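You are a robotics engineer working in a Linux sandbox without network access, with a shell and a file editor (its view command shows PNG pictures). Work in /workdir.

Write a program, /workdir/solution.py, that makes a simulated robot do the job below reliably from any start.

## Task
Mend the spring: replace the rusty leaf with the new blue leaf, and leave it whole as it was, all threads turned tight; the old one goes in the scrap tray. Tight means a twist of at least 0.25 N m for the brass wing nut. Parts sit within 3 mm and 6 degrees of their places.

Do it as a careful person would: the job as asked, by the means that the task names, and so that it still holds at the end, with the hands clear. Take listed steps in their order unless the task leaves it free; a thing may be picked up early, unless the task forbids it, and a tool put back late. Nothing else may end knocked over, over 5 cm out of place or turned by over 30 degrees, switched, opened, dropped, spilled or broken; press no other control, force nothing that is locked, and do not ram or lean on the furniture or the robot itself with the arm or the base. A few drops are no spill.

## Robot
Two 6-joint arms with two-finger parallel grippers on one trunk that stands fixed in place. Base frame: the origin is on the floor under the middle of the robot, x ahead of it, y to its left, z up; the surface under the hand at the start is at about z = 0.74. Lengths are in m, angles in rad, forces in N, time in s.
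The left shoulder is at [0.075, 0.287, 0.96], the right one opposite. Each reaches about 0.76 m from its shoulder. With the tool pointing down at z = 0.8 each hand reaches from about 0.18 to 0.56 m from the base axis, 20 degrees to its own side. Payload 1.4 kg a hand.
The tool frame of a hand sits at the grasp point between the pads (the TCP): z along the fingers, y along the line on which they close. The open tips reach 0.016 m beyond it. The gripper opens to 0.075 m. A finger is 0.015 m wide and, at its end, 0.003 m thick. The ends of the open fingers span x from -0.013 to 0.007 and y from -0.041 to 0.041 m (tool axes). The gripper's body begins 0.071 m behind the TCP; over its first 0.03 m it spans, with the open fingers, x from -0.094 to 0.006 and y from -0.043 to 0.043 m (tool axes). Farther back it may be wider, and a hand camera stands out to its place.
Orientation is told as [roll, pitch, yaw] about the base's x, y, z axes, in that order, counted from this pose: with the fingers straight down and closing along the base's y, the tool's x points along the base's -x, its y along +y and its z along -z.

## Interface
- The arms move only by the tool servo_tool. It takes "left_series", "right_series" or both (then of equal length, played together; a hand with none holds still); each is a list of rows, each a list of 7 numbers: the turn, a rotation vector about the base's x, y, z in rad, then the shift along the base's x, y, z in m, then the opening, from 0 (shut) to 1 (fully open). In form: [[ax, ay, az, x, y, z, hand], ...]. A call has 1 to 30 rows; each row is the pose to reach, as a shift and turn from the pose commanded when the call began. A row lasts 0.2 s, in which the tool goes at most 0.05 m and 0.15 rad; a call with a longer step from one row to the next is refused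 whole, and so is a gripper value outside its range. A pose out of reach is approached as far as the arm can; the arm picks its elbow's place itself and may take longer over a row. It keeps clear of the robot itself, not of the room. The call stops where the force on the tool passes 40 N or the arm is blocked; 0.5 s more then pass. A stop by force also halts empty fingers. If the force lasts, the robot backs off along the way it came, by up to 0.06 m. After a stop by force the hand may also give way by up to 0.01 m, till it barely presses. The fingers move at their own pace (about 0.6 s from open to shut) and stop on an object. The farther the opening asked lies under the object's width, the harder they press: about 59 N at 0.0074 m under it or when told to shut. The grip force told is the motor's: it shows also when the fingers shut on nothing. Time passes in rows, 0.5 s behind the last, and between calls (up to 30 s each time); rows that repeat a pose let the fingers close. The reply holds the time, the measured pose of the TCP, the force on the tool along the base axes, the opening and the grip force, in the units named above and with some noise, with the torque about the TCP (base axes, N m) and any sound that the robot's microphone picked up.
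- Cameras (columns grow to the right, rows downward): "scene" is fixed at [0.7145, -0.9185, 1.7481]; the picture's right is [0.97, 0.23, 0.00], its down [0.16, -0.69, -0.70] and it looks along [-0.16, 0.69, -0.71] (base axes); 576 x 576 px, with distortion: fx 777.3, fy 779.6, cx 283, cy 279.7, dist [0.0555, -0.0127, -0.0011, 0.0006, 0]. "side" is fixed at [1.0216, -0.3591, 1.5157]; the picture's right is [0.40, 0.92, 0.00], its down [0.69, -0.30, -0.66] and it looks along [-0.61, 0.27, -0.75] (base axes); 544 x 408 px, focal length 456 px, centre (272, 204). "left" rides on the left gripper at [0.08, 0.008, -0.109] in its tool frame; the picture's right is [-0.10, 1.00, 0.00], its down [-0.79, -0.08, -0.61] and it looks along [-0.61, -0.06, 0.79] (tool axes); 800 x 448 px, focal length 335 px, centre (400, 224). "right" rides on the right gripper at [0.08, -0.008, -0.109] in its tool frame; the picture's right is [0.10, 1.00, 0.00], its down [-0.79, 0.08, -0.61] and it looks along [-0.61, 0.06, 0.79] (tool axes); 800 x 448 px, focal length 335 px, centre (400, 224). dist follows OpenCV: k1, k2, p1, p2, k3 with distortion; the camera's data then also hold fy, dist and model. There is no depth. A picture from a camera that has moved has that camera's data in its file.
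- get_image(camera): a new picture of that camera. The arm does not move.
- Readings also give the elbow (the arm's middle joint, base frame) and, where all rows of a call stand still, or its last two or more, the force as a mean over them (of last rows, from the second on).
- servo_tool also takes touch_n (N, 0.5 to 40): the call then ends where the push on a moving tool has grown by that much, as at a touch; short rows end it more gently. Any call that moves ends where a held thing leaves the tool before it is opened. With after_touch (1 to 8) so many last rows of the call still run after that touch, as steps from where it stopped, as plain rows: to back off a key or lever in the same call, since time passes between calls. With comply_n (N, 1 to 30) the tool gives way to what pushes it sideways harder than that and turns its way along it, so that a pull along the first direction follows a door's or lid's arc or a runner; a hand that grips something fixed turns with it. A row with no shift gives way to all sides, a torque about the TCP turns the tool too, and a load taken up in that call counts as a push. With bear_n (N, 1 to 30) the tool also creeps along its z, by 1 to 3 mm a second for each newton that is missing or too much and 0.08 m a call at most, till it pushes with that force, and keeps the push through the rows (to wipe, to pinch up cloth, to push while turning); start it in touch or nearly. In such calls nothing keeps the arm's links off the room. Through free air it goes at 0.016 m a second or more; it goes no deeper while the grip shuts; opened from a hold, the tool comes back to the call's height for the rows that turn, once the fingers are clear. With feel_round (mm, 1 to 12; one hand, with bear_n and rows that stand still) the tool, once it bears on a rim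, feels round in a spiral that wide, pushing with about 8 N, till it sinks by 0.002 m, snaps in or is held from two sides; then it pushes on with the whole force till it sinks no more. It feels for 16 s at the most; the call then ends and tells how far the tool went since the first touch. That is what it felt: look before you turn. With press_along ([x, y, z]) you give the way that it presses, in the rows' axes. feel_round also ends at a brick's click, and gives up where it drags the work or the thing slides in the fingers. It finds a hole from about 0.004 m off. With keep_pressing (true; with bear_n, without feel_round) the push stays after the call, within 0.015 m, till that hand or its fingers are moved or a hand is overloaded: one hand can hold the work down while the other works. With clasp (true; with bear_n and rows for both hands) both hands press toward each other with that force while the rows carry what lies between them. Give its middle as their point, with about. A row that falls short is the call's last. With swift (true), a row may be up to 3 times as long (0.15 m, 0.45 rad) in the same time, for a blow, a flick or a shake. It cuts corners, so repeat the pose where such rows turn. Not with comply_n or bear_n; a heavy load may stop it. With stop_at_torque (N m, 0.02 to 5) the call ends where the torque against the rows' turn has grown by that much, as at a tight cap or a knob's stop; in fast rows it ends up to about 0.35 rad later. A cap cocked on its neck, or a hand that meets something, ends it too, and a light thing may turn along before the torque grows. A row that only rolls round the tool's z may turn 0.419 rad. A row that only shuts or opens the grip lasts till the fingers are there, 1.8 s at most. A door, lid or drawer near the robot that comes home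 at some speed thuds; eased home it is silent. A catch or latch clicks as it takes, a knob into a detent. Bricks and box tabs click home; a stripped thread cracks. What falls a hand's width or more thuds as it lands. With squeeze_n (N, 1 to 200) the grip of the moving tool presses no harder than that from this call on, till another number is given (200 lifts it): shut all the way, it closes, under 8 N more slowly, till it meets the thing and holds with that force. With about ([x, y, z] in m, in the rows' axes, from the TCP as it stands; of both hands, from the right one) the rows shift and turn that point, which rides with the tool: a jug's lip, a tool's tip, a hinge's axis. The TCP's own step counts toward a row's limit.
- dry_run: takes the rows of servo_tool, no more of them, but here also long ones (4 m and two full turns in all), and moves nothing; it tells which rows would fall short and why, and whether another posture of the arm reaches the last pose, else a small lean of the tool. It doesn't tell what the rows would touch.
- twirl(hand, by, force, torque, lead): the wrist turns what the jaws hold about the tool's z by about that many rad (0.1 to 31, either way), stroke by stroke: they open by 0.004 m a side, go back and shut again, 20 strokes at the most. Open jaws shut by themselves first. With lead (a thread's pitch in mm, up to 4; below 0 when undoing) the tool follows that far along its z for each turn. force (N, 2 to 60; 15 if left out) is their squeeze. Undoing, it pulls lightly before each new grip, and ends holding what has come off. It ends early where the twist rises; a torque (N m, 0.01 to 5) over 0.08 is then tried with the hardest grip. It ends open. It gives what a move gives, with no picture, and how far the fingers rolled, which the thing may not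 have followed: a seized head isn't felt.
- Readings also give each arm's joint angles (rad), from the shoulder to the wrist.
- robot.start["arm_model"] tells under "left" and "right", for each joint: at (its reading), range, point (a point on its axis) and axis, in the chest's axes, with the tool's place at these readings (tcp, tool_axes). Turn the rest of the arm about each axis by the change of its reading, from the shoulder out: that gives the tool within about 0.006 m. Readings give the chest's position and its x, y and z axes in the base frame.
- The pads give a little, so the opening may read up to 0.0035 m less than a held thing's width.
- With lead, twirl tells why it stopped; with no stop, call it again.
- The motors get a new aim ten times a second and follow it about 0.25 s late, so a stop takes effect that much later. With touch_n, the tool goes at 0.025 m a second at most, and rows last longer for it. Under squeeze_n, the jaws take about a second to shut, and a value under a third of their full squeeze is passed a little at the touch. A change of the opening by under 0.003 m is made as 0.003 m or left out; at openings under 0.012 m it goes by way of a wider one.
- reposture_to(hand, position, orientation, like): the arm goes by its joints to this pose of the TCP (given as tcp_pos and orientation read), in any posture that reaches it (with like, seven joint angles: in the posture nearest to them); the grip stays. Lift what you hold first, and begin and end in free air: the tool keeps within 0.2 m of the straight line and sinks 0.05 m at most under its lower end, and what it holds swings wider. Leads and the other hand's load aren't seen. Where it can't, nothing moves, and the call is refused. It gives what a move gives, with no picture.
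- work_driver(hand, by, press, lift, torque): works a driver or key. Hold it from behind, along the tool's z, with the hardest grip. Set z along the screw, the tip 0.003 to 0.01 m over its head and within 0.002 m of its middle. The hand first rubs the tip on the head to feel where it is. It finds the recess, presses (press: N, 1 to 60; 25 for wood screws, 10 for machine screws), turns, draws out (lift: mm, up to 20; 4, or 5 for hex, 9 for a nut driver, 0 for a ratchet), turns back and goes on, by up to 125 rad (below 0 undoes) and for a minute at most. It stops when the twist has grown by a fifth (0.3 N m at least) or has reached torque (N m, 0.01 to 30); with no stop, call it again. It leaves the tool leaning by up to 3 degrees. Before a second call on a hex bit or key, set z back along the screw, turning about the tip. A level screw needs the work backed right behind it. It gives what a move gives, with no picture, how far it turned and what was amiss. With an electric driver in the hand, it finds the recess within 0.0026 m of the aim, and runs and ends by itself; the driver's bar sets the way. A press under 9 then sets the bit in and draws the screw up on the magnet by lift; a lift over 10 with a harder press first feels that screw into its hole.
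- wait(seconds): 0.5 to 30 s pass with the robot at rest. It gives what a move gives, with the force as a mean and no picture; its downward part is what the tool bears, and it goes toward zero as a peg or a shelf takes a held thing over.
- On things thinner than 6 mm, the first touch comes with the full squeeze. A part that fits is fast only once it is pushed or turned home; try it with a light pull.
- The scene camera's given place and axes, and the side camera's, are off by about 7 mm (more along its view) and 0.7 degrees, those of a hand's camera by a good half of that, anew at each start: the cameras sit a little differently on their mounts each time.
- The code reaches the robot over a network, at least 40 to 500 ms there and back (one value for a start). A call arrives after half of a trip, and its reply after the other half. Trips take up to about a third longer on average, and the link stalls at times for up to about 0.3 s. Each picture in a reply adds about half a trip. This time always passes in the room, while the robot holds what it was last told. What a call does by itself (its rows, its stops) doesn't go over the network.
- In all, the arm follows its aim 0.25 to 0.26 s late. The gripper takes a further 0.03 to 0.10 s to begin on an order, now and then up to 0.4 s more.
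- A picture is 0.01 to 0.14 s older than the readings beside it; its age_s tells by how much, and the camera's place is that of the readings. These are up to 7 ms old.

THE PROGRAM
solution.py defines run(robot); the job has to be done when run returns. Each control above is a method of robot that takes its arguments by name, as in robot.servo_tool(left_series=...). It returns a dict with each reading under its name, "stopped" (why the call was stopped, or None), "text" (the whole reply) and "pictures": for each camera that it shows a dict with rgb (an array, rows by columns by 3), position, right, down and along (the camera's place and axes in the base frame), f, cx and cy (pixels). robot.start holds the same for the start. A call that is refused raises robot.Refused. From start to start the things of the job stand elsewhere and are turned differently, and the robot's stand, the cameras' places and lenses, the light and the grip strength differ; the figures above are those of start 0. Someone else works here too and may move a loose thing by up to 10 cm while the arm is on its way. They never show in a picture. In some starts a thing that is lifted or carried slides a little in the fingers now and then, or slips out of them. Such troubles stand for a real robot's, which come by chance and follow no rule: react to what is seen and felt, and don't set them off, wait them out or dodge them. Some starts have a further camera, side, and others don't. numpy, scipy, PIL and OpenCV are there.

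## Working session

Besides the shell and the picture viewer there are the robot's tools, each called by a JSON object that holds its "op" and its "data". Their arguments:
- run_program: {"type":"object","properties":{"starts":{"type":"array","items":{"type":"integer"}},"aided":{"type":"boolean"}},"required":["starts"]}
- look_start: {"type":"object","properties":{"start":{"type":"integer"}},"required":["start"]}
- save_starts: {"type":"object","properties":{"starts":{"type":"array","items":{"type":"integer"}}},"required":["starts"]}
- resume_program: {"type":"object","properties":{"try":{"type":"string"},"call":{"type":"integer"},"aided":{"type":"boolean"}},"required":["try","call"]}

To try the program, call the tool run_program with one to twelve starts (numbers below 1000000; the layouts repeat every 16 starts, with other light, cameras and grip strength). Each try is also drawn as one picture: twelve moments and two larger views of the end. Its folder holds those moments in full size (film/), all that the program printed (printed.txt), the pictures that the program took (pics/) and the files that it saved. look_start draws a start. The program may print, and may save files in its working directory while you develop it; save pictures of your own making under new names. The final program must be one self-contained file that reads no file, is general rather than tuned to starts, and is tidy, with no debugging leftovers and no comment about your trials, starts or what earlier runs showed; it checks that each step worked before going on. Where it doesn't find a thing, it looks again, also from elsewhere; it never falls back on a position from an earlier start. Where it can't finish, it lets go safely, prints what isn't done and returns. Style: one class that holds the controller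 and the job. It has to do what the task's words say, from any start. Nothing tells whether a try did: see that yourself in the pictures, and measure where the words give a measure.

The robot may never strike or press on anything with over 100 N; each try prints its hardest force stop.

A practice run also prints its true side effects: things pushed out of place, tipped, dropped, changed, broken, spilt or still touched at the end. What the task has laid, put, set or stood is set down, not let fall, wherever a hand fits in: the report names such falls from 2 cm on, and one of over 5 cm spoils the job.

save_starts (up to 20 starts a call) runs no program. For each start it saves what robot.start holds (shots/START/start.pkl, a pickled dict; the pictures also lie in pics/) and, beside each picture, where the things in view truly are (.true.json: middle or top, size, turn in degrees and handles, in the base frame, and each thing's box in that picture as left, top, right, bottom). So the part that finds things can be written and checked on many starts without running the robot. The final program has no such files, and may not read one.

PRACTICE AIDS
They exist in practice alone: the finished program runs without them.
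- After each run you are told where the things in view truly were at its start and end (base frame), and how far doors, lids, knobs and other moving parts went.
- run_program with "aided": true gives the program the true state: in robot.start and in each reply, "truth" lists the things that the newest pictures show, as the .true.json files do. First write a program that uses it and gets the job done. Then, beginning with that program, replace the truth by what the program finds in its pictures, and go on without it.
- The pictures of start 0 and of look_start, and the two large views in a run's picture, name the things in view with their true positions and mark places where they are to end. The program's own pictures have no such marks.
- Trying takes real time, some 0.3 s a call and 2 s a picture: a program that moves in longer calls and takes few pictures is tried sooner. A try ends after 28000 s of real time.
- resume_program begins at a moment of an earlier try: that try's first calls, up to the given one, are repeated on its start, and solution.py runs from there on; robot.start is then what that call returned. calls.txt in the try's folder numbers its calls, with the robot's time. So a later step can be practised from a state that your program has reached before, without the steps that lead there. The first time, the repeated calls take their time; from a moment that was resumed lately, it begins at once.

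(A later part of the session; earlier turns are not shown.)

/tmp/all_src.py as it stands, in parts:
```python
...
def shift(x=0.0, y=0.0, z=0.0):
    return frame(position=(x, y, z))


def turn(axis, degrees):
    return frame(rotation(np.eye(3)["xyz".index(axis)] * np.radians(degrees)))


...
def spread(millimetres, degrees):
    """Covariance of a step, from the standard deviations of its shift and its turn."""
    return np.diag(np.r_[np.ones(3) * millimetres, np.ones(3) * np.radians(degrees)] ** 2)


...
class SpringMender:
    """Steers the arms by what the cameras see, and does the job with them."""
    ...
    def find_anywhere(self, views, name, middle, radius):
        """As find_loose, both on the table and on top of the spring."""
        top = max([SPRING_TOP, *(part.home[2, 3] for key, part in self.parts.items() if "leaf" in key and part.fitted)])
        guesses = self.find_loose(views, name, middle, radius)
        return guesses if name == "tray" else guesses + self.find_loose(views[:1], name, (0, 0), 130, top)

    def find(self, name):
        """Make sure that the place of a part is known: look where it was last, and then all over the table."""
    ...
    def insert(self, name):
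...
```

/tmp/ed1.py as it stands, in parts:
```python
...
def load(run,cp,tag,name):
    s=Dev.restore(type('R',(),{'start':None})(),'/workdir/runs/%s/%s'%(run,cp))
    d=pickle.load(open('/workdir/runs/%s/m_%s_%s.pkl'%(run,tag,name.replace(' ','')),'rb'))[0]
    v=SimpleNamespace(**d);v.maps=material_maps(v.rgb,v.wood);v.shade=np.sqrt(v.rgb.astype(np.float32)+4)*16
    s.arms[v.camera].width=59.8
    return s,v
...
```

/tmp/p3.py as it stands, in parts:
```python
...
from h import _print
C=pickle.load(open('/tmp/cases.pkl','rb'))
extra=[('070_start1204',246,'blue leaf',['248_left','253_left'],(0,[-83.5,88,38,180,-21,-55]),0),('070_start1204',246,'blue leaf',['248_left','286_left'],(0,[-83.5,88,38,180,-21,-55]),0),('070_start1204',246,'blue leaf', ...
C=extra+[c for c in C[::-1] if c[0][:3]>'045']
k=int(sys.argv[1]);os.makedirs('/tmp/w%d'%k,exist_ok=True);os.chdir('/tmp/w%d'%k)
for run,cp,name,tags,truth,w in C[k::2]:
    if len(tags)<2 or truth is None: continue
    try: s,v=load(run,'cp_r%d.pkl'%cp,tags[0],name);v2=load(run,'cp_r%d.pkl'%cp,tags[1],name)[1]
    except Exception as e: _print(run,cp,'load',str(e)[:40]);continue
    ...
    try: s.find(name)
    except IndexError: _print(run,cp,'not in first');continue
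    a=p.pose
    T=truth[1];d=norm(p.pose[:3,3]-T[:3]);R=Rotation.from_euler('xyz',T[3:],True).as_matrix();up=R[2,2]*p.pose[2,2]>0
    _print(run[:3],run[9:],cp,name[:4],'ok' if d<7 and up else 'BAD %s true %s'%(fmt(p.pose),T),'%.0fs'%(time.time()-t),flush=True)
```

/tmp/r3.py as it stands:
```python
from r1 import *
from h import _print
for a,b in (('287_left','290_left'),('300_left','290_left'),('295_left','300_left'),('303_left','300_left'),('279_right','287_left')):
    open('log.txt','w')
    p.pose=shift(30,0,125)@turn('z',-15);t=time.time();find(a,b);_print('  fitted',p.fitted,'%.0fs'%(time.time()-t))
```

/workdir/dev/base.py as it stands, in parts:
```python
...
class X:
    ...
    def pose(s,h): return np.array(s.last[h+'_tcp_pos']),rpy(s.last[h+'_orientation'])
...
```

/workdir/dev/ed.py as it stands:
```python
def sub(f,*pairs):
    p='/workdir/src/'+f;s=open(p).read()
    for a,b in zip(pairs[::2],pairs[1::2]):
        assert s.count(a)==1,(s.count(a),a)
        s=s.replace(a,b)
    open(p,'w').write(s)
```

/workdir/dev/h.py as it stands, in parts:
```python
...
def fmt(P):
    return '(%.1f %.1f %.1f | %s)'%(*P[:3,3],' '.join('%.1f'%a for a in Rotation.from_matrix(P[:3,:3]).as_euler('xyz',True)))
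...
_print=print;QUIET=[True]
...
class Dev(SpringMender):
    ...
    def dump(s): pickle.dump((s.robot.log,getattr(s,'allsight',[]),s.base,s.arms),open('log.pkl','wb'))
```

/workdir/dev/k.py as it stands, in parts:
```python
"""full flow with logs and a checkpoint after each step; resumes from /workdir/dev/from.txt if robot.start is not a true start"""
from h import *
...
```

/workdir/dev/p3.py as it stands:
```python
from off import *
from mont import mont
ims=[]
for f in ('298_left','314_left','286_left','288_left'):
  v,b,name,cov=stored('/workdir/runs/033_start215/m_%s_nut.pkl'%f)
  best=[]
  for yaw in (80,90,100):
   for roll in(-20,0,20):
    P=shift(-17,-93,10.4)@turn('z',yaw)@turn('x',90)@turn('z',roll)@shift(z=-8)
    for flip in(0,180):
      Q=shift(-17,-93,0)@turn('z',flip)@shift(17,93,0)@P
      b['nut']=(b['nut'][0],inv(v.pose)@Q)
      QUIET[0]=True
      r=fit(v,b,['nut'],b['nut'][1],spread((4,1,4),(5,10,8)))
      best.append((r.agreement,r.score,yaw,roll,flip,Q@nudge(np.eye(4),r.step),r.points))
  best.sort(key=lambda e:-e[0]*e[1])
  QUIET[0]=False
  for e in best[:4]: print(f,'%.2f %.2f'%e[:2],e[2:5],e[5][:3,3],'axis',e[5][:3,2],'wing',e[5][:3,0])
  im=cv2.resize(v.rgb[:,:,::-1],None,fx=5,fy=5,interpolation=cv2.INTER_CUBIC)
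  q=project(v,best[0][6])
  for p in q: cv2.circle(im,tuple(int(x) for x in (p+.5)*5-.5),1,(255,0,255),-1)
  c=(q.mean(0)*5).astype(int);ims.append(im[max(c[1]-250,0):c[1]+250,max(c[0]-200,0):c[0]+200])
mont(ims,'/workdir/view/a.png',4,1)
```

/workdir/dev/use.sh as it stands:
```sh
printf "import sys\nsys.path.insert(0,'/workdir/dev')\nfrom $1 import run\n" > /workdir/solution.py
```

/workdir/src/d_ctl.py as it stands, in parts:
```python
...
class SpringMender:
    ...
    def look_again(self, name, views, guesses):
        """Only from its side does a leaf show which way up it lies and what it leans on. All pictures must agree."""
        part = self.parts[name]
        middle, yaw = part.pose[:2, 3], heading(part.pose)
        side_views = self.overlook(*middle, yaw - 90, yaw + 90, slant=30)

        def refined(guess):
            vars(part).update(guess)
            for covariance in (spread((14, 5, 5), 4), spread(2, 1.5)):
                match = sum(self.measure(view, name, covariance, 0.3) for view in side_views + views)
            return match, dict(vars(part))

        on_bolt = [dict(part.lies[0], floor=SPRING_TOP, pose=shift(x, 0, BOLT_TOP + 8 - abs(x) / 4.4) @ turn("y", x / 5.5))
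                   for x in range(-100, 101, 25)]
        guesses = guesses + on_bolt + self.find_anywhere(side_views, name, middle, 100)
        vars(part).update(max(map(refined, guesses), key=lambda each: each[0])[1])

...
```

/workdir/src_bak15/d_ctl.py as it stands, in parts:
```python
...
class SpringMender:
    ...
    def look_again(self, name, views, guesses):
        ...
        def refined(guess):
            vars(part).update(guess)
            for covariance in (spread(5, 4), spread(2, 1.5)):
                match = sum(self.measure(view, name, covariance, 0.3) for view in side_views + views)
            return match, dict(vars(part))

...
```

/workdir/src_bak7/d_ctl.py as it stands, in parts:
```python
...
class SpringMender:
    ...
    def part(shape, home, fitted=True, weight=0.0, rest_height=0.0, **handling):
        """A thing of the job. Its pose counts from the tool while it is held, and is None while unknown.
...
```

```bash
cd /tmp; pkill -f p3.py; cat > /tmp/p4.py <<'E'
import sys; sys.path.insert(0,'/tmp')
from ed1 import *
from h import _print
C=pickle.load(open('/tmp/cases.pkl','rb'))
extra=[('070_start1204',246,'blue leaf',t,(0,[-83.5,88,38,180,-21,-55]),0) for t in (['248_left','253_left'],['248_left','286_left'],['253_left','286_left'])]
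C=extra+[c for c in C[::-1] if c[0][:3]>'045']
k=int(sys.argv[1]);os.makedirs('/tmp/w%d'%k,exist_ok=True);os.makedirs('/tmp/gc',exist_ok=True);os.chdir('/tmp/w%d'%k)
h.fit=h._fit
Dev.measure=SpringMender.measure
import builtins
for run,cp,name,tags,truth,w in C[k::2][:int(sys.argv[2])]:
    if len(tags)<2 or truth is None: continue
    try: s,v=load(run,'cp_r%d.pkl'%cp,tags[0],name);v2=load(run,'cp_r%d.pkl'%cp,tags[1],name)[1]
    except Exception as e: _print(run,cp,'load',str(e)[:40]);continue
    s.daring=0;p=s.parts[name];t=time.time()
    if p.pose is not None: continue
    s.arms[v2.camera].width=59.8
    Q=[[v],[v2]];s.overlook=lambda *a,**k:Q.pop(0)
    def cached(views,name,middle,radius):
        f='/tmp/gc/%s_%d_%s_%s_%d.pkl'%(run,cp,tags[0],tags[1],radius)
        if not os.path.exists(f):
            g=SpringMender.find_anywhere(s,views,name,middle,radius)
            keep=lambda d:dict(pose=d['pose'],floor=d['floor'],lie=[l['rest'] is d['rest'] for l in p.lies].index(True))
            pickle.dump(([keep(d) for d in g],keep(vars(p))),open(f,'wb'))
        g,last=pickle.load(open(f,'rb'))
        full=lambda d:{**vars(p),**p.lies[d['lie']],'pose':d['pose'],'floor':d['floor']}
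        vars(p).update(full(last));return [full(d) for d in g]
    s.find_anywhere=cached
    try: s.find(name)
    except IndexError: _print(run,cp,'not in first');continue
    T=truth[1];d=norm(p.pose[:3,3]-T[:3]);R=Rotation.from_euler('xyz',T[3:],True).as_matrix();up=R[2,2]*p.pose[2,2]>0
    _print(run[:3],run[9:],cp,name[:4],'ok' if d<7 and up else 'BAD %s true %s'%(fmt(p.pose),T),'fitted'*bool(p.fitted),'%.0fs'%(time.time()-t),flush=True)
E
grep -n "^def fit" -A62 /workdir/src/b_vis.py; export OMP_NUM_THREADS=1 OPENBLAS_NUM_THREADS=1; (python3 p4.py 0 99 > p4_0.txt 2>&1 &) ; (python3 p4.py 1 99 > p4_1.txt 2>&1 &) ; sleep 420; cat p4_0.txt p4_1.txt | cut -c1-150
```

```text
190:def fit(view, bodies, names, anchor, covariance, riders=()):
191-    """Fit the named bodies to the picture by moving the anchor frame, which the riders follow too.
192-
193-    All poses are in the camera's frame; the covariance is that of a step in the anchor's own axes.
194-    """
195-    result = SimpleNamespace(step=np.zeros(6), score=0.0, agreement=0.0, points=np.zeros((0, 3)))
196-
197-    def moved():
198-        motion = anchor @ nudge(np.eye(4), result.step) @ inv(anchor)
199-        return {name: (shape, motion @ pose if name in (*names, *riders) else pose)
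200-                for name, (shape, pose) in bodies.items()}
201-
202-    if len(outline(view, bodies, names)[0]) < 15:
203-        return result
204-    hidden = cover(view, [bodies[name] for name in bodies if name == "gripper" and name not in names])
205-    groups = probes(view, bodies, names)
206-    for (_, inside), points in groups.items():
207-        if inside:
208-            for pixel in project(view, points).astype(int):
209-                cv2.circle(hidden.view(np.uint8), tuple(map(int, pixel)), 6, 0, -1)
210-    if groups:
211-        result.step, result.score = search(view, groups, anchor, covariance, hidden)
212-    for reach in (4, 3, 2, 2):
213-        points, across = outline(view, moved(), names, 4.0 if "stand" in names else 2.5)
214-        if len(points) < 15:
215-            result.agreement = 0.0
216-            return result
217-        offsets, strengths = find_edges(view, project(view, points), across, reach)
218-        pull = view.focal[0] / points[:, 2:] * np.c_[across, -(across * points[:, :2]).sum(1) / points[:, 2]]
219-        arms = points - carry(anchor, result.step[:3])
220-        slopes = np.c_[pull @ anchor[:3, :3], np.cross(arms, pull) @ anchor[:3, :3]]
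221-        misfit = offsets
222-        for _ in range(4):
223-            weights = np.clip(strengths / 25, 0, 1) ** 2 / (1 + (misfit / (0.25 * reach)) ** 2)
224-            weights *= 4 * min(1.0, 100 / max(weights.sum(), 1))
225-            # Blur moves all edges a little inward or outward, which must not be taken for distance.
226-            shares = weights / (weights.sum() + 5)
227-            centred = slopes - shares @ slopes
228-            result.information = centred.T @ (slopes * weights[:, None])
229-            change = np.linalg.solve(result.information + inv(covariance),
230-                                     centred.T @ (weights * offsets) - inv(covariance) @ result.step)
231-            misfit = offsets - shares @ offsets - centred @ change
232-        result.step = gap(np.eye(4), nudge(nudge(np.eye(4), result.step), change))
233-        result.points = points
234-        result.agreement = np.mean((np.abs(misfit) < 0.8) & (strengths > 10))
235-    return result
236-
237-
238-def plan_view(view, image, middle, half_size, cell, height, outside=0.0):
239-    """The image as it lies on a level plane, on a square grid of cells round the middle."""
240-    steps = np.arange(-half_size, half_size + cell / 2, cell)
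241-    x, y = np.meshgrid(middle[0] + steps, middle[1] + steps)
242-    points = carry(inv(view.pose), np.dstack([x, y, x * 0 + height]))
243-    steep = view.pose[2, 3] - height > 0.35 * norm(points, axis=2)
244-    return np.where(steep & (points[..., 2] > 1), pick(image, project(view, points), outside), np.float32(outside))
245-
246-
247-def spot(view, bodies, middle, radius, covers=(), others=(), barred=lambda x, y: 0):
248-    """Where on the table the bodies match the picture best: their level pose and its score.
249-
250-    Both the covers, which hide the table, and the other bodies, which account for their own colours,
251-    are given in the camera's frame. barred tells which places don't count.
252-    """
070 1204 246 blue BAD (-84.8 92.0 23.1 | 170.9 -22.9 -56.0) true [-83.5, 88, 38, 180, -21, -55]  52s
070 1204 246 blue BAD (-46.7 66.3 17.9 | 89.7 -0.4 125.2) true [-83.5, 88, 38, 180, -21, -55]  43s
070 1211 199 shor ok fitted 32s
070 1210 264 shor ok fitted 33s
070 1209 190 shor ok  19s
070 1208 198 shor ok fitted 34s
070 1207 318 shor ok  37s
070 1206 271 rust ok  28s
070 1205 305 shor ok  28s
070 1205 266 shor ok  42s
070 1204 225 rust ok  21s
070 1203 189 shor ok fitted 32s
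070 1204 246 blue ok  38s
070 1211 228 rust ok fitted 64s
070 1210 329 rust BAD (96.1 -131.1 32.7 | 1.0 -5.8 0.9) true [102.6, -103.2, 17.9, -0.2, 0.3, -169.5]  25s
070 1209 205 rust ok fitted 32s
070 1208 211 shor ok  8s
070_start1207 337 not in first
070_start1207 219 not in first
070 1206 255 rust ok  28s
070 1205 285 shor ok  36s
070 1204 246 blue BAD (-84.7 89.4 33.6 | -165.6 21.0 124.3) true [-35.4, 37.6, 90.5, 88.8, -0.5, -53.6]  28s
070 1203 230 rust ok  19s
070 1201 285 rust ok fitted 61s
070 1200 235 rust ok fitted 40s
```

```bash
sleep 500; cd /tmp; cat p4_0.txt p4_1.txt | grep -c ok; cat p4_0.txt p4_1.txt | grep -v " ok " | cut -c1-150; pgrep -f p4.py | wc -l
```

```text
46
070 1204 246 blue BAD (-84.8 92.0 23.1 | 170.9 -22.9 -56.0) true [-83.5, 88, 38, 180, -21, -55]  52s
070 1204 246 blue BAD (-46.7 66.3 17.9 | 89.7 -0.4 125.2) true [-83.5, 88, 38, 180, -21, -55]  43s
061 1015 228 rust BAD (34.9 -14.0 94.9 | 57.9 1.7 11.5) true [-25.0, 132.5, 10.1, 60.1, -3.2, 3.1]  36s
061 1013 250 rust BAD (-13.8 -16.1 93.0 | 90.1 0.0 -2.8) true [20.7, 125.6, -2.2, 143.2, 4.8, 167.7]  62s
061 1010 215 rust BAD (-6.3 -5.3 112.4 | 6.3 -11.3 -1.2) true [1.9, -4.5, 107.9, 0.5, -8.0, -1.5]  63s
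070 1210 329 rust BAD (96.1 -131.1 32.7 | 1.0 -5.8 0.9) true [102.6, -103.2, 17.9, -0.2, 0.3, -169.5]  25s
070_start1207 337 not in first
070_start1207 219 not in first
070 1204 246 blue BAD (-84.7 89.4 33.6 | -165.6 21.0 124.3) true [-35.4, 37.6, 90.5, 88.8, -0.5, -53.6]  28s
061 1015 444 blue BAD (-1.3 -15.4 101.6 | -62.4 5.4 179.8) true [1.0, -2.6, 82.8, -0.0, -0.5, -179.7]  60s
1
```

```bash
cd /tmp; sleep 45; cat > /tmp/p5.py <<'E'
import sys; sys.path.insert(0,'/tmp')
src=open('/tmp/p4.py').read()
src=src.replace("C[k::2][:int(sys.argv[2])]","[c for c in C if (c[0][-4:],c[1]) in (('1204',246),('1010',215),('1015',444))][k::2]")
src=src.replace("import builtins","""
import inspect,textwrap
code=textwrap.dedent(inspect.getsource(SpringMender.look_again)).replace('(spread((14, 5, 5), 4), spread(2, 1.5))',sys.argv[2])
code=code.replace("return match, dict","LOG.append((round(match,2),fmt(guess['pose']),fmt(part.pose)));return match, dict")
h.LOG=LOG=[];exec(code,vars(h));SpringMender.look_again=h.look_again
""")
src+="    for l in sorted(LOG)[::-1][:3]: _print('      ',*l)\n    LOG.clear()\n"
exec(src)
E
export OMP_NUM_THREADS=1 OPENBLAS_NUM_THREADS=1; for v in "(spread(5,4),spread(2,1.5))" "(spread((14,5,5),4),spread(2,1.5))"; do echo "$v"; python3 p5.py 0 "$v" > a0.txt 2>&1 & python3 p5.py 1 "$v" > a1.txt 2>&1; wait; cat a0.txt a1.txt | cut -c1-150; done
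```

```text
(spread(5,4),spread(2,1.5))
070 1204 246 blue ok  23s
       1.69 (-84.9 93.0 20.1 | 162.2 -13.4 -54.1) (-84.6 89.5 32.7 | 166.2 -21.9 -55.8)
       1.54 (-85.0 93.8 17.4 | 0.2 -0.0 -55.0) (-86.7 95.3 28.8 | 11.7 -25.7 -56.5)
       1.51 (-86.6 96.1 17.4 | 0.2 -0.1 -55.0) (-86.7 95.3 29.2 | 11.7 -26.2 -56.6)
070 1204 246 blue BAD (-44.9 63.6 17.5 | 89.7 -3.4 125.2) true [-83.5, 88, 38, 180, -21, -55]  16s
       0.6 (-46.7 66.3 18.2 | 89.7 0.2 125.4) (-44.9 63.6 17.5 | 89.7 -3.4 125.2)
       0.6 (-46.7 66.3 18.2 | 89.7 0.2 125.4) (-44.9 63.6 17.5 | 89.7 -3.4 125.2)
       0.53 (-29.0 28.1 93.3 | 90.1 -0.1 -52.8) (-32.7 33.2 88.7 | 89.9 6.8 -52.6)
061 1015 444 blue BAD (-1.3 -15.4 101.6 | 62.4 -5.4 -0.2) true [1.0, -2.6, 82.8, -0.0, -0.5, -179.7]  22s
       1.87 (-1.4 -15.2 101.7 | 62.3 -5.4 -0.1) (-1.3 -15.4 101.6 | 62.4 -5.4 -0.2)
       1.86 (-1.4 -15.2 101.7 | 62.2 -5.4 -0.1) (-1.3 -15.4 101.6 | 62.4 -5.4 -0.2)
       1.86 (-1.3 -15.4 101.6 | 62.4 -5.4 -0.2) (-1.3 -15.4 101.6 | 62.4 -5.4 -0.2)
070 1204 246 blue ok  18s
       1.71 (-84.9 93.0 20.1 | 162.2 -13.4 -54.1) (-84.6 89.2 34.2 | 165.8 -21.1 -55.7)
       0.93 (-85.0 93.8 17.4 | 0.2 -0.0 -55.0) (-86.5 95.6 27.2 | 7.3 -22.8 -56.0)
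       0.84 (-36.5 20.0 73.4 | -176.6 -24.6 -55.6) (-34.7 17.1 76.0 | -177.4 -25.9 -55.7)
070 1204 246 blue BAD (-84.7 89.4 33.6 | 165.6 -21.0 -55.7) true [-35.4, 37.6, 90.5, 88.8, -0.5, -53.6]  16s
       1.68 (-84.9 93.0 20.1 | 162.2 -13.4 -54.1) (-84.7 89.4 33.6 | 165.6 -21.0 -55.7)
       1.21 (-85.7 99.4 11.7 | 170.4 12.6 126.0) (-84.3 92.4 21.9 | 179.3 24.7 123.7)
       1.18 (-36.5 20.0 73.4 | -176.6 -24.6 -55.6) (-39.6 23.6 74.4 | -178.2 -25.2 -55.7)
061 1010 215 rust BAD (-6.2 -5.0 112.3 | 6.3 -11.3 -1.2) true [1.9, -4.5, 107.9, 0.5, -8.0, -1.5]  24s
       1.83 (0.0 0.0 114.0 | 0.0 0.0 0.0) (-6.3 -5.2 112.3 | 6.3 -11.3 -1.2)
       1.83 (-7.2 -4.2 112.9 | 5.1 -11.8 -1.6) (-6.2 -5.0 112.3 | 6.3 -11.3 -1.2)
       1.83 (-7.0 -4.3 112.8 | 7.5 -11.6 -1.6) (-6.3 -5.2 112.3 | 6.3 -11.3 -1.2)
(spread((14,5,5),4),spread(2,1.5))
070 1204 246 blue BAD (-84.8 92.0 23.1 | 170.9 -22.9 -56.0) true [-83.5, 88, 38, 180, -21, -55]  24s
       1.58 (-84.9 93.0 20.1 | 162.2 -13.4 -54.1) (-84.8 92.0 23.1 | 170.9 -22.9 -56.0)
       1.56 (-85.7 99.4 11.7 | 170.4 12.6 126.0) (-83.5 90.2 29.1 | 179.0 23.4 123.9)
       1.56 (-85.0 93.8 17.4 | 0.2 -0.0 -55.0) (-86.5 94.8 30.0 | 9.8 -24.2 -56.1)
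070 1204 246 blue BAD (-46.7 66.3 17.9 | 89.7 -0.4 125.2) true [-83.5, 88, 38, 180, -21, -55]  15s
       0.59 (-46.7 66.3 18.2 | 89.7 0.2 125.4) (-46.7 66.3 17.9 | 89.7 -0.4 125.2)
       0.59 (-46.7 66.3 18.2 | 89.7 0.2 125.4) (-46.7 66.3 17.9 | 89.7 -0.4 125.2)
       0.53 (-30.7 30.3 93.3 | 90.0 0.0 -52.7) (-32.2 32.3 92.9 | 89.9 -1.5 -52.8)
061 1015 444 blue BAD (-1.3 -15.4 101.6 | -62.4 5.4 179.8) true [1.0, -2.6, 82.8, -0.0, -0.5, -179.7]  20s
       1.86 (-1.4 -15.2 101.7 | 62.3 -5.4 -0.1) (-1.3 -15.4 101.6 | 62.4 -5.4 -0.2)
       1.86 (-1.4 -15.2 101.7 | 62.2 -5.4 -0.1) (-1.3 -15.4 101.6 | 62.4 -5.4 -0.2)
       1.86 (-1.3 -15.4 101.6 | 62.4 -5.4 -0.2) (-1.3 -15.4 101.6 | 62.4 -5.4 -0.2)
070 1204 246 blue ok  18s
       1.7 (-84.9 93.0 20.1 | 162.2 -13.4 -54.1) (-84.6 89.2 33.8 | 165.9 -21.2 -55.7)
       0.93 (-86.6 96.1 17.4 | 0.2 -0.1 -55.0) (-85.4 91.5 41.6 | 7.2 -22.1 -55.9)
       0.93 (-85.0 93.8 17.4 | 0.2 -0.0 -55.0) (-85.7 92.7 36.9 | 6.5 -23.0 -56.0)
070 1204 246 blue BAD (-84.7 89.4 33.6 | -165.6 21.0 124.3) true [-35.4, 37.6, 90.5, 88.8, -0.5, -53.6]  15s
       1.68 (-85.7 99.4 11.7 | 170.4 12.6 126.0) (-84.7 89.4 33.6 | -165.6 21.0 124.3)
       1.62 (-84.9 93.0 20.1 | 162.2 -13.4 -54.1) (-84.7 89.3 33.9 | 165.5 -21.0 -55.7)
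       1.21 (-36.5 20.0 73.4 | -176.6 -24.6 -55.6) (-38.8 22.5 76.1 | -177.2 -23.1 -55.3)
061 1010 215 rust BAD (-6.3 -5.3 112.4 | 6.3 -11.3 -1.2) true [1.9, -4.5, 107.9, 0.5, -8.0, -1.5]  22s
       1.83 (15.2 -6.2 105.1 | -2.4 -2.4 -3.2) (-6.3 -5.3 112.4 | 6.3 -11.3 -1.2)
       1.83 (-7.2 -4.2 112.9 | 5.1 -11.8 -1.6) (-6.2 -5.1 112.3 | 6.3 -11.3 -1.2)
       1.83 (-7.0 -4.3 112.8 | 7.5 -11.6 -1.6) (-6.2 -5.0 112.3 | 6.3 -11.3 -1.2)
```

```bash
cd /workdir; python3 - <<'E'
import sys; sys.path.insert(0,'/workdir/dev')
from ed import sub
sub('d_ctl.py','(spread((14, 5, 5), 4), spread(2, 1.5))','(spread((7, 5, 5), 4), spread(2, 1.5))')
E
cd /tmp; export OMP_NUM_THREADS=1 OPENBLAS_NUM_THREADS=1; sed -i "s/(spread((14, 5, 5), 4), spread(2, 1.5))/(spread((7, 5, 5), 4), spread(2, 1.5))/; s/,('1010',215),('1015',444))\]\[k::2\]/,)]/" p5.py; python3 p5.py 1 "(spread((7,5,5),4),spread(2,1.5))" > a1.txt 2>&1 & python3 r3.py; wait; grep -v "^      " a1.txt | cut -c1-140
```

```text
find 287_left 290_left (95.0 -1.7 90.8 | -0.3 16.0 -0.8) floor 76.0 w 35.0
  fitted False 62s
find 300_left 290_left (95.1 -1.2 90.4 | -0.2 16.0 -0.9) floor 76.0 w 35.0
  fitted False 57s
find 295_left 300_left (93.7 3.7 89.1 | 0.3 16.6 1.3) floor 76.0 w 35.0
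  fitted False 47s
find 303_left 300_left (94.6 3.1 89.7 | 0.1 16.6 1.0) floor 76.0 w 35.0
  fitted False 50s
find 279_right 287_left (95.4 -2.0 91.5 | 0.2 -16.4 -179.6) floor 76.0 w 35.0
  fitted False 62s
070 1204 246 blue BAD (-84.4 90.4 28.3 | -170.4 22.8 124.1) true [-83.5, 88, 38, 180, -21, -55]  22s
070 1204 246 blue ok  18s
070 1204 246 blue BAD (-46.7 66.3 17.9 | 89.7 -0.4 125.2) true [-83.5, 88, 38, 180, -21, -55]  15s
070 1204 246 blue BAD (-84.7 89.3 34.0 | 165.5 -21.0 -55.7) true [-35.4, 37.6, 90.5, 88.8, -0.5, -53.6]  15s
```

```bash
cd /workdir; python3 - <<'E'
import sys; sys.path.insert(0,'/workdir/dev')
from ed import sub
sub('d_ctl.py','(spread((7, 5, 5), 4), spread(2, 1.5))','(spread(5, 4), spread(2, 1.5))',
'''        on_bolt = [dict(part.lies[0], floor=SPRING_TOP, pose=shift(x, 0, BOLT_TOP + 8 - abs(x) / 4.4) @ turn("y", x / 5.5))
                   for x in range(-100, 101, 25)]
        guesses = guesses + on_bolt + self.find_anywhere(side_views, name, middle, 100)
''','''        on_bolt = [shift(x, 0, BOLT_TOP + LEAF_THICKNESS - abs(x) / 4.4) @ turn("y", x / 5.5)
                   for x in range(-100, 101, 20)]
        guesses = guesses + [dict(part.lies[0], floor=SPRING_TOP, pose=pose) for pose in on_bolt]
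        guesses += self.find_anywhere(side_views, name, middle, 100)
''')
E
cd /tmp; export OMP_NUM_THREADS=1 OPENBLAS_NUM_THREADS=1; sed -i "s/,('303_left','300_left'),('279_right','287_left'))/)/" r3.py; python3 r3.py; cd /workdir; echo "0.2 3 leaf nut" > dev/drop.txt; sh dev/use.sh k
```

```text
find 287_left 290_left (95.0 -1.8 90.8 | -0.3 16.1 -0.7) floor 76.0 w 35.0
  fitted False 63s
find 300_left 290_left (95.1 -1.2 90.4 | -0.2 16.0 -0.9) floor 76.0 w 35.0
  fitted False 64s
find 295_left 300_left (93.7 3.7 89.1 | 0.3 16.6 1.3) floor 76.0 w 35.0
  fitted False 54s
```

{"op": "run_program", "data": {"starts": [1504,1505,1506,1507,1508,1509,1510,1511,1512,1513,1514,1515]}}

```text
start 1504: the program ran to its end; ended at 1299 s after 612 calls; force stops 0; side effects: none; picture: runs/077_start1504/film.png
truly, at the start (base frame, m): long black leaf middle [0.47, 0.046, 0.804], turned -45.0 degrees; blue leaf middle [0.281, 0.096, 0.749], turned -50.0 degrees; short black leaf middle [0.47, 0.046, 0.826], turned -45.0 degrees; red clip pin middle [0.389, 0.118, 0.824], turned -45.0 degrees; red clip pin middle [0.542, -0.035, 0.824], turned -45.0 degrees; brass wing nut middle [0.47, 0.046, 0.844], turned -45.0 degrees; rusty leaf middle [0.47, 0.046, 0.815], turned -45.0 degrees; scrap top [0.566, -0.24, 0.744], turned -45.0 degrees; scrap tray middle [0.566, -0.24, 0.752], turned -45.0 degrees
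truly, at the end (base frame, m): long black leaf middle [0.47, 0.046, 0.804], turned -45.0 degrees; blue leaf middle [0.471, 0.046, 0.815], turned -45.0 degrees; short black leaf middle [0.47, 0.045, 0.826], turned -45.0 degrees; red clip pin middle [0.389, 0.118, 0.824], turned -45.0 degrees; red clip pin middle [0.542, -0.035, 0.824], turned -45.0 degrees; brass wing nut middle [0.47, 0.046, 0.844], turned -157.0 degrees; rusty leaf middle [0.567, -0.239, 0.753], turned -41.0 degrees; scrap top [0.566, -0.24, 0.744], turned -45.0 degrees; scrap tray middle [0.566, -0.24, 0.752], turned -45.0 degrees; leaflet middle [0.69, 0.267, 0.873], turned -39.0 degrees
0:#13 1:#13 2:#28 3:#44 [#127 DROP nut at [  1.  -4. 102.]] [#128 dropped] [#169 DROP nut at [  1.  -4. 105.]] [#170 dropped] [#183 DROP nut at [  2.  -5. 127.]] [#184 dropped] 4:#215 5:#237 6:#292 7:#326 8:#355 9:#523 10:#568 11:#611 12:#611 13:#612 t=1299 real=1164

start 1505: the program ran to its end; ended at 1403 s after 547 calls; force stops 0; side effects: none; picture: runs/077_start1505/film.png
truly, at the start (base frame, m): long black leaf middle [0.435, 0.223, 0.804], turned -45.0 degrees; blue leaf middle [0.24, 0.177, 0.749], turned -36.0 degrees; short black leaf middle [0.435, 0.223, 0.826], turned -45.0 degrees; red clip pin middle [0.354, 0.294, 0.824], turned -45.0 degrees; red clip pin middle [0.507, 0.142, 0.824], turned -45.0 degrees; brass wing nut middle [0.435, 0.223, 0.844], turned -45.0 degrees; rusty leaf middle [0.435, 0.223, 0.815], turned -45.0 degrees; scrap top [0.53, -0.064, 0.744], turned -45.0 degrees; scrap tray middle [0.53, -0.064, 0.752], turned -45.0 degrees; leaflet middle [0.594, 0.416, 0.873], turned -63.0 degrees
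truly, at the end (base frame, m): long black leaf middle [0.435, 0.223, 0.804], turned -45.0 degrees; blue leaf middle [0.434, 0.223, 0.815], turned -45.0 degrees; short black leaf middle [0.435, 0.222, 0.826], turned -46.0 degrees; red clip pin middle [0.353, 0.294, 0.824], turned -45.0 degrees; red clip pin middle [0.506, 0.142, 0.824], turned -45.0 degrees; brass wing nut middle [0.435, 0.223, 0.844], turned -128.0 degrees; rusty leaf middle [0.529, -0.064, 0.753], turned -45.0 degrees; scrap top [0.53, -0.064, 0.744], turned -45.0 degrees; leaflet middle [0.594, 0.416, 0.873], turned -63.0 degrees
0:#13 [#22 DROP blue leaf at [ -82. -128.   22.]] [#23 dropped] 1:#31 2:#47 3:#63 [#137 DROP nut at [-0. -1. 99.]] [#138 dropped] [#183 DROP nut at [ -1.  -2. 113.]] [#184 dropped] 4:#207 5:#225 6:#245 7:#275 8:#305 9:#454 10:#492 11:#546 12:#546 13:#547 t=1403 real=1315

start 1506: the program ran to its end; ended at 1261 s after 539 calls; force stops 0; side effects: none; picture: runs/077_start1506/film.png
truly, at the start (base frame, m): long black leaf middle [0.4, 0.187, 0.804], turned -45.0 degrees; blue leaf middle [0.267, 0.146, 0.749], turned -37.0 degrees; short black leaf middle [0.4, 0.187, 0.826], turned -45.0 degrees; red clip pin middle [0.318, 0.259, 0.824], turned -45.0 degrees; red clip pin middle [0.471, 0.106, 0.824], turned -45.0 degrees; brass wing nut middle [0.4, 0.187, 0.844], turned -45.0 degrees; rusty leaf middle [0.4, 0.187, 0.815], turned -45.0 degrees; scrap top [0.495, -0.099, 0.744], turned -45.0 degrees; leaflet middle [0.5, 0.342, 0.873], turned -57.0 degrees; scrap tray middle [0.495, -0.099, 0.752], turned -45.0 degrees
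truly, at the end (base frame, m): long black leaf middle [0.4, 0.187, 0.804], turned -45.0 degrees; blue leaf middle [0.4, 0.188, 0.815], turned -45.0 degrees; short black leaf middle [0.4, 0.187, 0.826], turned -45.0 degrees; red clip pin middle [0.319, 0.259, 0.824], turned -44.0 degrees; red clip pin middle [0.471, 0.107, 0.824], turned -45.0 degrees; brass wing nut middle [0.4, 0.187, 0.844], turned 35.0 degrees; rusty leaf middle [0.489, -0.096, 0.753], turned -45.0 degrees; scrap top [0.495, -0.099, 0.744], turned -45.0 degrees; leaflet middle [0.5, 0.342, 0.873], turned -57.0 degrees; scrap tray middle [0.495, -0.099, 0.752], turned -45.0 degrees
0:#13 1:#29 2:#44 3:#61 4:#187 5:#204 [#214 DROP rusty leaf at [ 267. -133.   59.]] [#215 dropped] 6:#224 7:#258 8:#304 9:#452 10:#490 11:#538 12:#538 13:#539 t=1261 real=1260

start 1507: the program ran to its end; ended at 2138 s after 826 calls; force stops 0; side effects: none; picture: runs/077_start1507/film.png
truly, at the start (base frame, m): long black leaf middle [0.47, 0.258, 0.804], turned -45.0 degrees; blue leaf middle [0.209, 0.439, 0.749], turned -51.0 degrees; short black leaf middle [0.47, 0.258, 0.826], turned -45.0 degrees; red clip pin middle [0.389, 0.33, 0.824], turned -45.0 degrees; red clip pin middle [0.542, 0.177, 0.824], turned -45.0 degrees; brass wing nut middle [0.47, 0.258, 0.844], turned -45.0 degrees; rusty leaf middle [0.47, 0.258, 0.815], turned -45.0 degrees; scrap top [0.566, -0.028, 0.744], turned -45.0 degrees; leaflet middle [0.561, 0.487, 0.873], turned -66.0 degrees; scrap tray middle [0.566, -0.028, 0.752], turned -45.0 degrees
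truly, at the end (base frame, m): long black leaf middle [0.47, 0.258, 0.804], turned -45.0 degrees; blue leaf middle [0.47, 0.259, 0.815], turned -45.0 degrees; short black leaf middle [0.47, 0.258, 0.826], turned 135.0 degrees; red clip pin middle [0.389, 0.33, 0.824], turned -45.0 degrees; red clip pin middle [0.542, 0.177, 0.824], turned -45.0 degrees; brass wing nut middle [0.47, 0.258, 0.844], turned 53.0 degrees; rusty leaf middle [0.562, -0.024, 0.753], turned -40.0 degrees; scrap top [0.566, -0.028, 0.744], turned -45.0 degrees; leaflet middle [0.561, 0.487, 0.873], turned -66.0 degrees
0:#13 1:#13 2:#31 3:#48 [#181 DROP nut at [ -2.  -2. 112.]] [#182 dropped] 4:#190 [#196 DROP short leaf at [ -2.  -3. 123.]] [#197 dropped] [#209 the short leaf is not where it was] [#219 the short leaf is not where it was] [#226 the short leaf is not where it was] [#241 the short leaf is not well between the fingers] 5:#249 [#256 DROP rusty leaf at [ -3.  -4. 116.]] [#257 dropped] 6:#286 7:#318 [#338 turn short leaf] [#354 the short leaf doesn't stay in its place] [#356 turn short leaf] [#370 the short leaf doesn't stay in its place] [#372 turn short leaf] [#387 stopped in row 5 (left hand): the held thing left the tool; the commanded pose is now the ] [#417 turn short leaf] [#427 stopped in row 15 (left hand): the held thing left the tool; the commanded pose is now the] [#467 turn short leaf] 8:#514 [#516 the nut is not where it was] 9:#728 10:#774 11:#825 12:#825 13:#826 t=2138 real=2506

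start 1508: the program ran to its end; ended at 1825 s after 650 calls; force stops 0; side effects: none; picture: runs/077_start1508/film.png
truly, at the start (base frame, m): long black leaf middle [0.435, 0.223, 0.804], turned -45.0 degrees; blue leaf middle [0.305, 0.289, 0.749], turned -139.0 degrees; short black leaf middle [0.435, 0.223, 0.826], turned -45.0 degrees; red clip pin middle [0.354, 0.294, 0.824], turned -45.0 degrees; red clip pin middle [0.507, 0.142, 0.824], turned -45.0 degrees; brass wing nut middle [0.435, 0.223, 0.844], turned -45.0 degrees; rusty leaf middle [0.435, 0.223, 0.815], turned -45.0 degrees; scrap top [0.53, -0.064, 0.744], turned -45.0 degrees; scrap tray middle [0.53, -0.064, 0.752], turned -45.0 degrees; leaflet middle [0.662, 0.426, 0.873], turned -35.0 degrees
truly, at the end (base frame, m): long black leaf middle [0.435, 0.223, 0.804], turned -45.0 degrees; blue leaf middle [0.435, 0.223, 0.815], turned 135.0 degrees; short black leaf middle [0.435, 0.223, 0.826], turned -45.0 degrees; red clip pin middle [0.353, 0.294, 0.824], turned -45.0 degrees; red clip pin middle [0.506, 0.142, 0.824], turned -46.0 degrees; brass wing nut middle [0.435, 0.223, 0.844], turned 52.0 degrees; rusty leaf middle [0.55, -0.037, 0.762], turned -43.0 degrees; scrap top [0.532, -0.062, 0.744], turned -45.0 degrees; leaflet middle [0.662, 0.426, 0.873], turned -35.0 degrees
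0:#13 1:#29 2:#46 3:#69 4:#194 5:#211 [#217 DROP rusty leaf at [ -1.  -1. 115.]] [#218 dropped] [#237 DROP rusty leaf at [ 266. -137.   62.]] [#238 dropped] 6:#247 [#260 DROP blue leaf at [  1.   2. 119.]] [#261 dropped] 7:#311 8:#340 9:#492 10:#531 11:#571 [#571 no hand can get at the rusty leaf] [#578 no hand can get at the rusty leaf] [#583 no hand can get at the rusty leaf] [#588 no hand can get at the rusty leaf] [#593 no hand can get at the rusty leaf] [#600 no hand can get at the rusty leaf] [#606 no hand can get at the rusty leaf] [#612 no hand can get at the rusty leaf] [#618 no hand can get at the rusty leaf] [#625 no hand can get at the rusty leaf] [#639 stopped in row 3 (left hand): the held thing left the tool; the commanded pose is now the ] [#648 no hand can get at the rusty leaf] t=1825 real=2180

start 1509: the program ran to its end; ended at 1706 s after 648 calls; force stops 0; side effects: none; picture: runs/077_start1509/film.png
truly, at the start (base frame, m): long black leaf middle [0.4, 0.117, 0.804], turned -45.0 degrees; blue leaf middle [0.277, 0.191, 0.749], turned 37.0 degrees; short black leaf middle [0.4, 0.117, 0.826], turned -45.0 degrees; red clip pin middle [0.318, 0.188, 0.824], turned -45.0 degrees; red clip pin middle [0.471, 0.036, 0.824], turned -45.0 degrees; brass wing nut middle [0.4, 0.117, 0.844], turned -45.0 degrees; rusty leaf middle [0.4, 0.117, 0.815], turned -45.0 degrees; scrap top [0.426, -0.066, 0.744], turned 144.0 degrees; scrap tray middle [0.426, -0.066, 0.752], turned 144.0 degrees; leaflet middle [0.524, 0.385, 0.873], turned -43.0 degrees
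truly, at the end (base frame, m): long black leaf middle [0.4, 0.117, 0.804], turned -45.0 degrees; blue leaf middle [0.399, 0.117, 0.815], turned 135.0 degrees; short black leaf middle [0.399, 0.116, 0.826], turned -45.0 degrees; red clip pin middle [0.318, 0.189, 0.824], turned -45.0 degrees; red clip pin middle [0.471, 0.036, 0.824], turned -45.0 degrees; brass wing nut middle [0.4, 0.117, 0.844], turned 19.0 degrees; rusty leaf middle [0.422, -0.064, 0.753], turned -40.0 degrees; scrap top [0.426, -0.066, 0.744], turned 144.0 degrees; leaflet middle [0.524, 0.385, 0.873], turned -43.0 degrees; scrap tray middle [0.426, -0.066, 0.752], turned 144.0 degrees
0:#13 [#21 stopped in row 11 (left hand): the held thing left the tool; the commanded pose is now the] 1:#46 2:#62 3:#82 [#167 DROP nut at [ -1.  -1. 102.]] [#168 dropped] [#180 DROP nut at [  0.  -0. 102.]] [#181 dropped] [#193 DROP nut at [  0.   1. 102.]] [#194 dropped] 4:#217 5:#234 6:#254 7:#311 8:#337 9:#508 10:#548 11:#647 12:#647 13:#648 t=1706 real=1551

start 1510: the program ran to its end; ended at 1510 s after 675 calls; force stops 0; side effects: none; picture: runs/077_start1510/film.png
truly, at the start (base frame, m): long black leaf middle [0.47, 0.046, 0.804], turned -45.0 degrees; blue leaf middle [0.255, 0.145, 0.749], turned -39.0 degrees; short black leaf middle [0.47, 0.046, 0.826], turned -45.0 degrees; red clip pin middle [0.389, 0.118, 0.824], turned -45.0 degrees; red clip pin middle [0.542, -0.035, 0.824], turned -45.0 degrees; brass wing nut middle [0.47, 0.046, 0.844], turned -45.0 degrees; rusty leaf middle [0.47, 0.046, 0.815], turned -45.0 degrees; scrap top [0.566, -0.24, 0.744], turned -45.0 degrees; scrap tray middle [0.566, -0.24, 0.752], turned -45.0 degrees
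truly, at the end (base frame, m): long black leaf middle [0.47, 0.046, 0.804], turned -45.0 degrees; blue leaf middle [0.471, 0.046, 0.815], turned -45.0 degrees; short black leaf middle [0.47, 0.046, 0.826], turned -46.0 degrees; red clip pin middle [0.389, 0.118, 0.824], turned -44.0 degrees; red clip pin middle [0.542, -0.035, 0.824], turned -46.0 degrees; brass wing nut middle [0.47, 0.046, 0.844], turned 25.0 degrees; rusty leaf middle [0.561, -0.236, 0.753], turned 139.0 degrees; scrap top [0.566, -0.24, 0.744], turned -45.0 degrees; scrap tray middle [0.566, -0.24, 0.752], turned -45.0 degrees
0:#13 1:#27 2:#44 3:#62 4:#196 5:#216 [#223 DROP rusty leaf at [ -2.   0. 118.]] [#224 dropped] [#243 DROP rusty leaf at [ -32. -132.   31.]] [#244 dropped] [#261 DROP rusty leaf at [  34. -132.  168.]] [#262 dropped] 6:#293 7:#323 8:#373 9:#563 10:#610 11:#674 12:#674 13:#675 t=1510 real=1666

start 1511: the program ran to its end; ended at 1419 s after 559 calls; force stops 0; side effects: none; picture: runs/077_start1511/film.png
truly, at the start (base frame, m): long black leaf middle [0.435, 0.152, 0.804], turned -45.0 degrees; blue leaf middle [0.343, 0.187, 0.749], turned -132.0 degrees; short black leaf middle [0.435, 0.152, 0.826], turned -45.0 degrees; red clip pin middle [0.354, 0.224, 0.824], turned -45.0 degrees; red clip pin middle [0.507, 0.071, 0.824], turned -45.0 degrees; brass wing nut middle [0.435, 0.152, 0.844], turned -45.0 degrees; rusty leaf middle [0.435, 0.152, 0.815], turned -45.0 degrees; scrap top [0.53, -0.134, 0.744], turned -45.0 degrees; scrap tray middle [0.53, -0.134, 0.752], turned -45.0 degrees; leaflet middle [0.614, 0.338, 0.873], turned -46.0 degrees
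truly, at the end (base frame, m): long black leaf middle [0.435, 0.152, 0.804], turned -45.0 degrees; blue leaf middle [0.435, 0.152, 0.815], turned -45.0 degrees; short black leaf middle [0.435, 0.153, 0.826], turned -45.0 degrees; red clip pin middle [0.354, 0.224, 0.824], turned -44.0 degrees; red clip pin middle [0.506, 0.071, 0.824], turned -45.0 degrees; brass wing nut middle [0.435, 0.152, 0.844], turned 42.0 degrees; rusty leaf middle [0.524, -0.13, 0.753], turned -45.0 degrees; scrap top [0.53, -0.134, 0.744], turned -45.0 degrees; leaflet middle [0.614, 0.338, 0.873], turned -46.0 degrees; scrap tray middle [0.53, -0.134, 0.752], turned -45.0 degrees
0:#13 1:#28 2:#44 3:#65 4:#191 5:#208 [#213 DROP rusty leaf at [-1. -0. 91.]] [#214 dropped] [#228 DROP rusty leaf at [ -1.   2. 116.]] [#229 dropped] [#246 DROP rusty leaf at [ 265. -135.   50.]] [#247 dropped] 6:#256 7:#288 8:#317 9:#471 10:#517 11:#558 12:#558 13:#559 t=1418 real=1582

start 1512: the program ran to its end; ended at 1168 s after 544 calls; force stops 0; side effects: none; picture: runs/077_start1512/film.png
truly, at the start (base frame, m): long black leaf middle [0.4, 0.187, 0.804], turned -45.0 degrees; blue leaf middle [0.348, 0.264, 0.749], turned -133.0 degrees; short black leaf middle [0.4, 0.187, 0.826], turned -45.0 degrees; red clip pin middle [0.318, 0.259, 0.824], turned -45.0 degrees; red clip pin middle [0.471, 0.106, 0.824], turned -45.0 degrees; brass wing nut middle [0.4, 0.187, 0.844], turned -45.0 degrees; rusty leaf middle [0.4, 0.187, 0.815], turned -45.0 degrees; scrap top [0.495, -0.099, 0.744], turned -45.0 degrees; scrap tray middle [0.495, -0.099, 0.752], turned -45.0 degrees; leaflet middle [0.651, 0.402, 0.873], turned -46.0 degrees
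truly, at the end (base frame, m): long black leaf middle [0.4, 0.187, 0.804], turned -45.0 degrees; blue leaf middle [0.399, 0.188, 0.815], turned 135.0 degrees; short black leaf middle [0.399, 0.188, 0.826], turned -45.0 degrees; red clip pin middle [0.318, 0.259, 0.824], turned -45.0 degrees; red clip pin middle [0.471, 0.107, 0.824], turned -45.0 degrees; brass wing nut middle [0.4, 0.187, 0.844], turned -140.0 degrees; rusty leaf middle [0.489, -0.091, 0.753], turned -45.0 degrees; scrap top [0.495, -0.099, 0.744], turned -45.0 degrees; leaflet middle [0.651, 0.402, 0.873], turned -46.0 degrees; scrap tray middle [0.495, -0.099, 0.752], turned -45.0 degrees
0:#13 1:#28 2:#43 3:#59 [#129 DROP nut at [-0. -1. 98.]] [#130 dropped] [#143 DROP nut at [-1. -3. 99.]] [#144 dropped] [#179 DROP nut at [ -1.  -0. 107.]] [#180 dropped] [#194 stopped in row 16 (left hand): the held thing left the tool; the commanded pose is now the] 4:#200 5:#220 6:#239 7:#274 8:#305 9:#459 10:#501 11:#543 12:#543 13:#544 t=1168 real=1206

start 1513: the program ran to its end; ended at 1349 s after 638 calls; force stops 0; side effects: none; picture: runs/077_start1513/film.png
truly, at the start (base frame, m): long black leaf middle [0.47, 0.117, 0.804], turned -45.0 degrees; blue leaf middle [0.263, 0.12, 0.749], turned -48.0 degrees; short black leaf middle [0.47, 0.117, 0.826], turned -45.0 degrees; red clip pin middle [0.389, 0.189, 0.824], turned -45.0 degrees; red clip pin middle [0.542, 0.036, 0.824], turned -45.0 degrees; brass wing nut middle [0.47, 0.117, 0.844], turned -45.0 degrees; rusty leaf middle [0.47, 0.117, 0.815], turned -45.0 degrees; scrap top [0.566, -0.169, 0.744], turned -45.0 degrees; leaflet middle [0.58, 0.308, 0.873], turned -25.0 degrees; scrap tray middle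 [0.566, -0.169, 0.752], turned -45.0 degrees
truly, at the end (base frame, m): long black leaf middle [0.47, 0.117, 0.804], turned -45.0 degrees; blue leaf middle [0.469, 0.117, 0.815], turned -45.0 degrees; short black leaf middle [0.47, 0.118, 0.826], turned -45.0 degrees; red clip pin middle [0.389, 0.189, 0.824], turned -45.0 degrees; red clip pin middle [0.541, 0.036, 0.824], turned -45.0 degrees; brass wing nut middle [0.47, 0.117, 0.844], turned 31.0 degrees; rusty leaf middle [0.559, -0.164, 0.753], turned -41.0 degrees; scrap top [0.566, -0.169, 0.744], turned -45.0 degrees; leaflet middle [0.58, 0.308, 0.873], turned -25.0 degrees; scrap tray middle [0.566, -0.169, 0.752], turned -45.0 degrees
0:#13 1:#27 2:#43 3:#60 [#145 DROP nut at [  1.  -5. 101.]] [#146 dropped] 4:#208 5:#226 [#236 DROP rusty leaf at [ -12. -111.   95.]] [#237 dropped] [#257 DROP rusty leaf at [ -14. -113.   61.]] [#258 dropped] 6:#289 7:#321 8:#359 9:#538 10:#584 11:#637 12:#637 13:#638 t=1349 real=1498

start 1514: the program ran to its end; ended at 1622 s after 740 calls; force stops 0; side effects: none; picture: runs/077_start1514/film.png
truly, at the start (base frame, m): long black leaf middle [0.47, 0.046, 0.804], turned -45.0 degrees; blue leaf middle [0.259, 0.111, 0.749], turned -38.0 degrees; short black leaf middle [0.47, 0.046, 0.826], turned -45.0 degrees; red clip pin middle [0.389, 0.118, 0.824], turned -45.0 degrees; red clip pin middle [0.542, -0.035, 0.824], turned -45.0 degrees; brass wing nut middle [0.47, 0.046, 0.844], turned -45.0 degrees; rusty leaf middle [0.47, 0.046, 0.815], turned -45.0 degrees; scrap top [0.566, -0.24, 0.744], turned -45.0 degrees; scrap tray middle [0.566, -0.24, 0.752], turned -45.0 degrees; leaflet middle [0.594, 0.259, 0.873], turned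 -45.0 degrees
truly, at the end (base frame, m): long black leaf middle [0.47, 0.046, 0.804], turned -45.0 degrees; blue leaf middle [0.469, 0.046, 0.815], turned -45.0 degrees; short black leaf middle [0.47, 0.045, 0.826], turned -45.0 degrees; red clip pin middle [0.39, 0.117, 0.824], turned -45.0 degrees; red clip pin middle [0.542, -0.034, 0.824], turned -45.0 degrees; brass wing nut middle [0.47, 0.046, 0.844], turned 36.0 degrees; rusty leaf middle [0.556, -0.234, 0.753], turned -41.0 degrees; scrap top [0.566, -0.24, 0.744], turned -45.0 degrees; scrap tray middle [0.566, -0.24, 0.752], turned -45.0 degrees; leaflet middle [0.612, 0.272, 0.873], turned -49.0 degrees
0:#13 [#25 something is in the right hand's way] 1:#45 2:#62 3:#78 4:#228 5:#246 [#252 DROP rusty leaf at [ -1.  -0. 112.]] [#253 dropped] [#298 DROP rusty leaf at [ -36. -184.   52.]] [#299 dropped] 6:#328 [#337 DROP blue leaf at [-183. -104.   25.]] [#338 dropped] 7:#382 8:#408 [#417 stopped in row 6 (left hand): the held thing left the tool; the commanded pose is now the ] [#423 no hand can get at the nut] [#437 the nut is not well between the fingers] [#453 the nut is not well between the fingers] 9:#649 10:#693 11:#739 12:#739 13:#740 t=1622 real=1769

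start 1515: the program ran to its end; ended at 1472 s after 643 calls; force stops 0; side effects: none; picture: runs/077_start1515/film.png
truly, at the start (base frame, m): long black leaf middle [0.4, 0.258, 0.804], turned -45.0 degrees; blue leaf middle [0.169, 0.404, 0.749], turned -62.0 degrees; short black leaf middle [0.4, 0.258, 0.826], turned -45.0 degrees; red clip pin middle [0.318, 0.33, 0.824], turned -45.0 degrees; red clip pin middle [0.471, 0.177, 0.824], turned -45.0 degrees; brass wing nut middle [0.4, 0.258, 0.844], turned -45.0 degrees; rusty leaf middle [0.4, 0.258, 0.815], turned -45.0 degrees; scrap top [0.422, 0.081, 0.744], turned -43.0 degrees; leaflet middle [0.491, 0.47, 0.873], turned -65.0 degrees; scrap tray middle [0.422, 0.081, 0.752], turned -43.0 degrees
truly, at the end (base frame, m): long black leaf middle [0.4, 0.258, 0.804], turned -45.0 degrees; blue leaf middle [0.4, 0.258, 0.815], turned 135.0 degrees; short black leaf middle [0.4, 0.258, 0.826], turned -45.0 degrees; red clip pin middle [0.319, 0.329, 0.824], turned -45.0 degrees; red clip pin middle [0.471, 0.177, 0.824], turned -44.0 degrees; brass wing nut middle [0.4, 0.258, 0.844], turned 56.0 degrees; rusty leaf middle [0.418, 0.084, 0.753], turned -43.0 degrees; scrap top [0.422, 0.081, 0.744], turned -43.0 degrees; leaflet middle [0.491, 0.47, 0.873], turned -65.0 degrees; scrap tray middle [0.422, 0.081, 0.752], turned -43.0 degrees
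0:#13 [#22 DROP blue leaf at [-316.  -59.   24.]] [#23 dropped] 1:#57 2:#72 3:#87 [#188 DROP nut at [  1.  -3. 101.]] [#189 dropped] 4:#212 5:#230 [#237 DROP rusty leaf at [  0.   1. 118.]] [#238 dropped] [#248 no hand can get at the rusty leaf] 6:#273 [#303 turn blue leaf] [#305 no hand can get at the blue leaf] 7:#358 8:#400 9:#545 10:#592 11:#642 12:#642 13:#643 t=1472 real=1791
```

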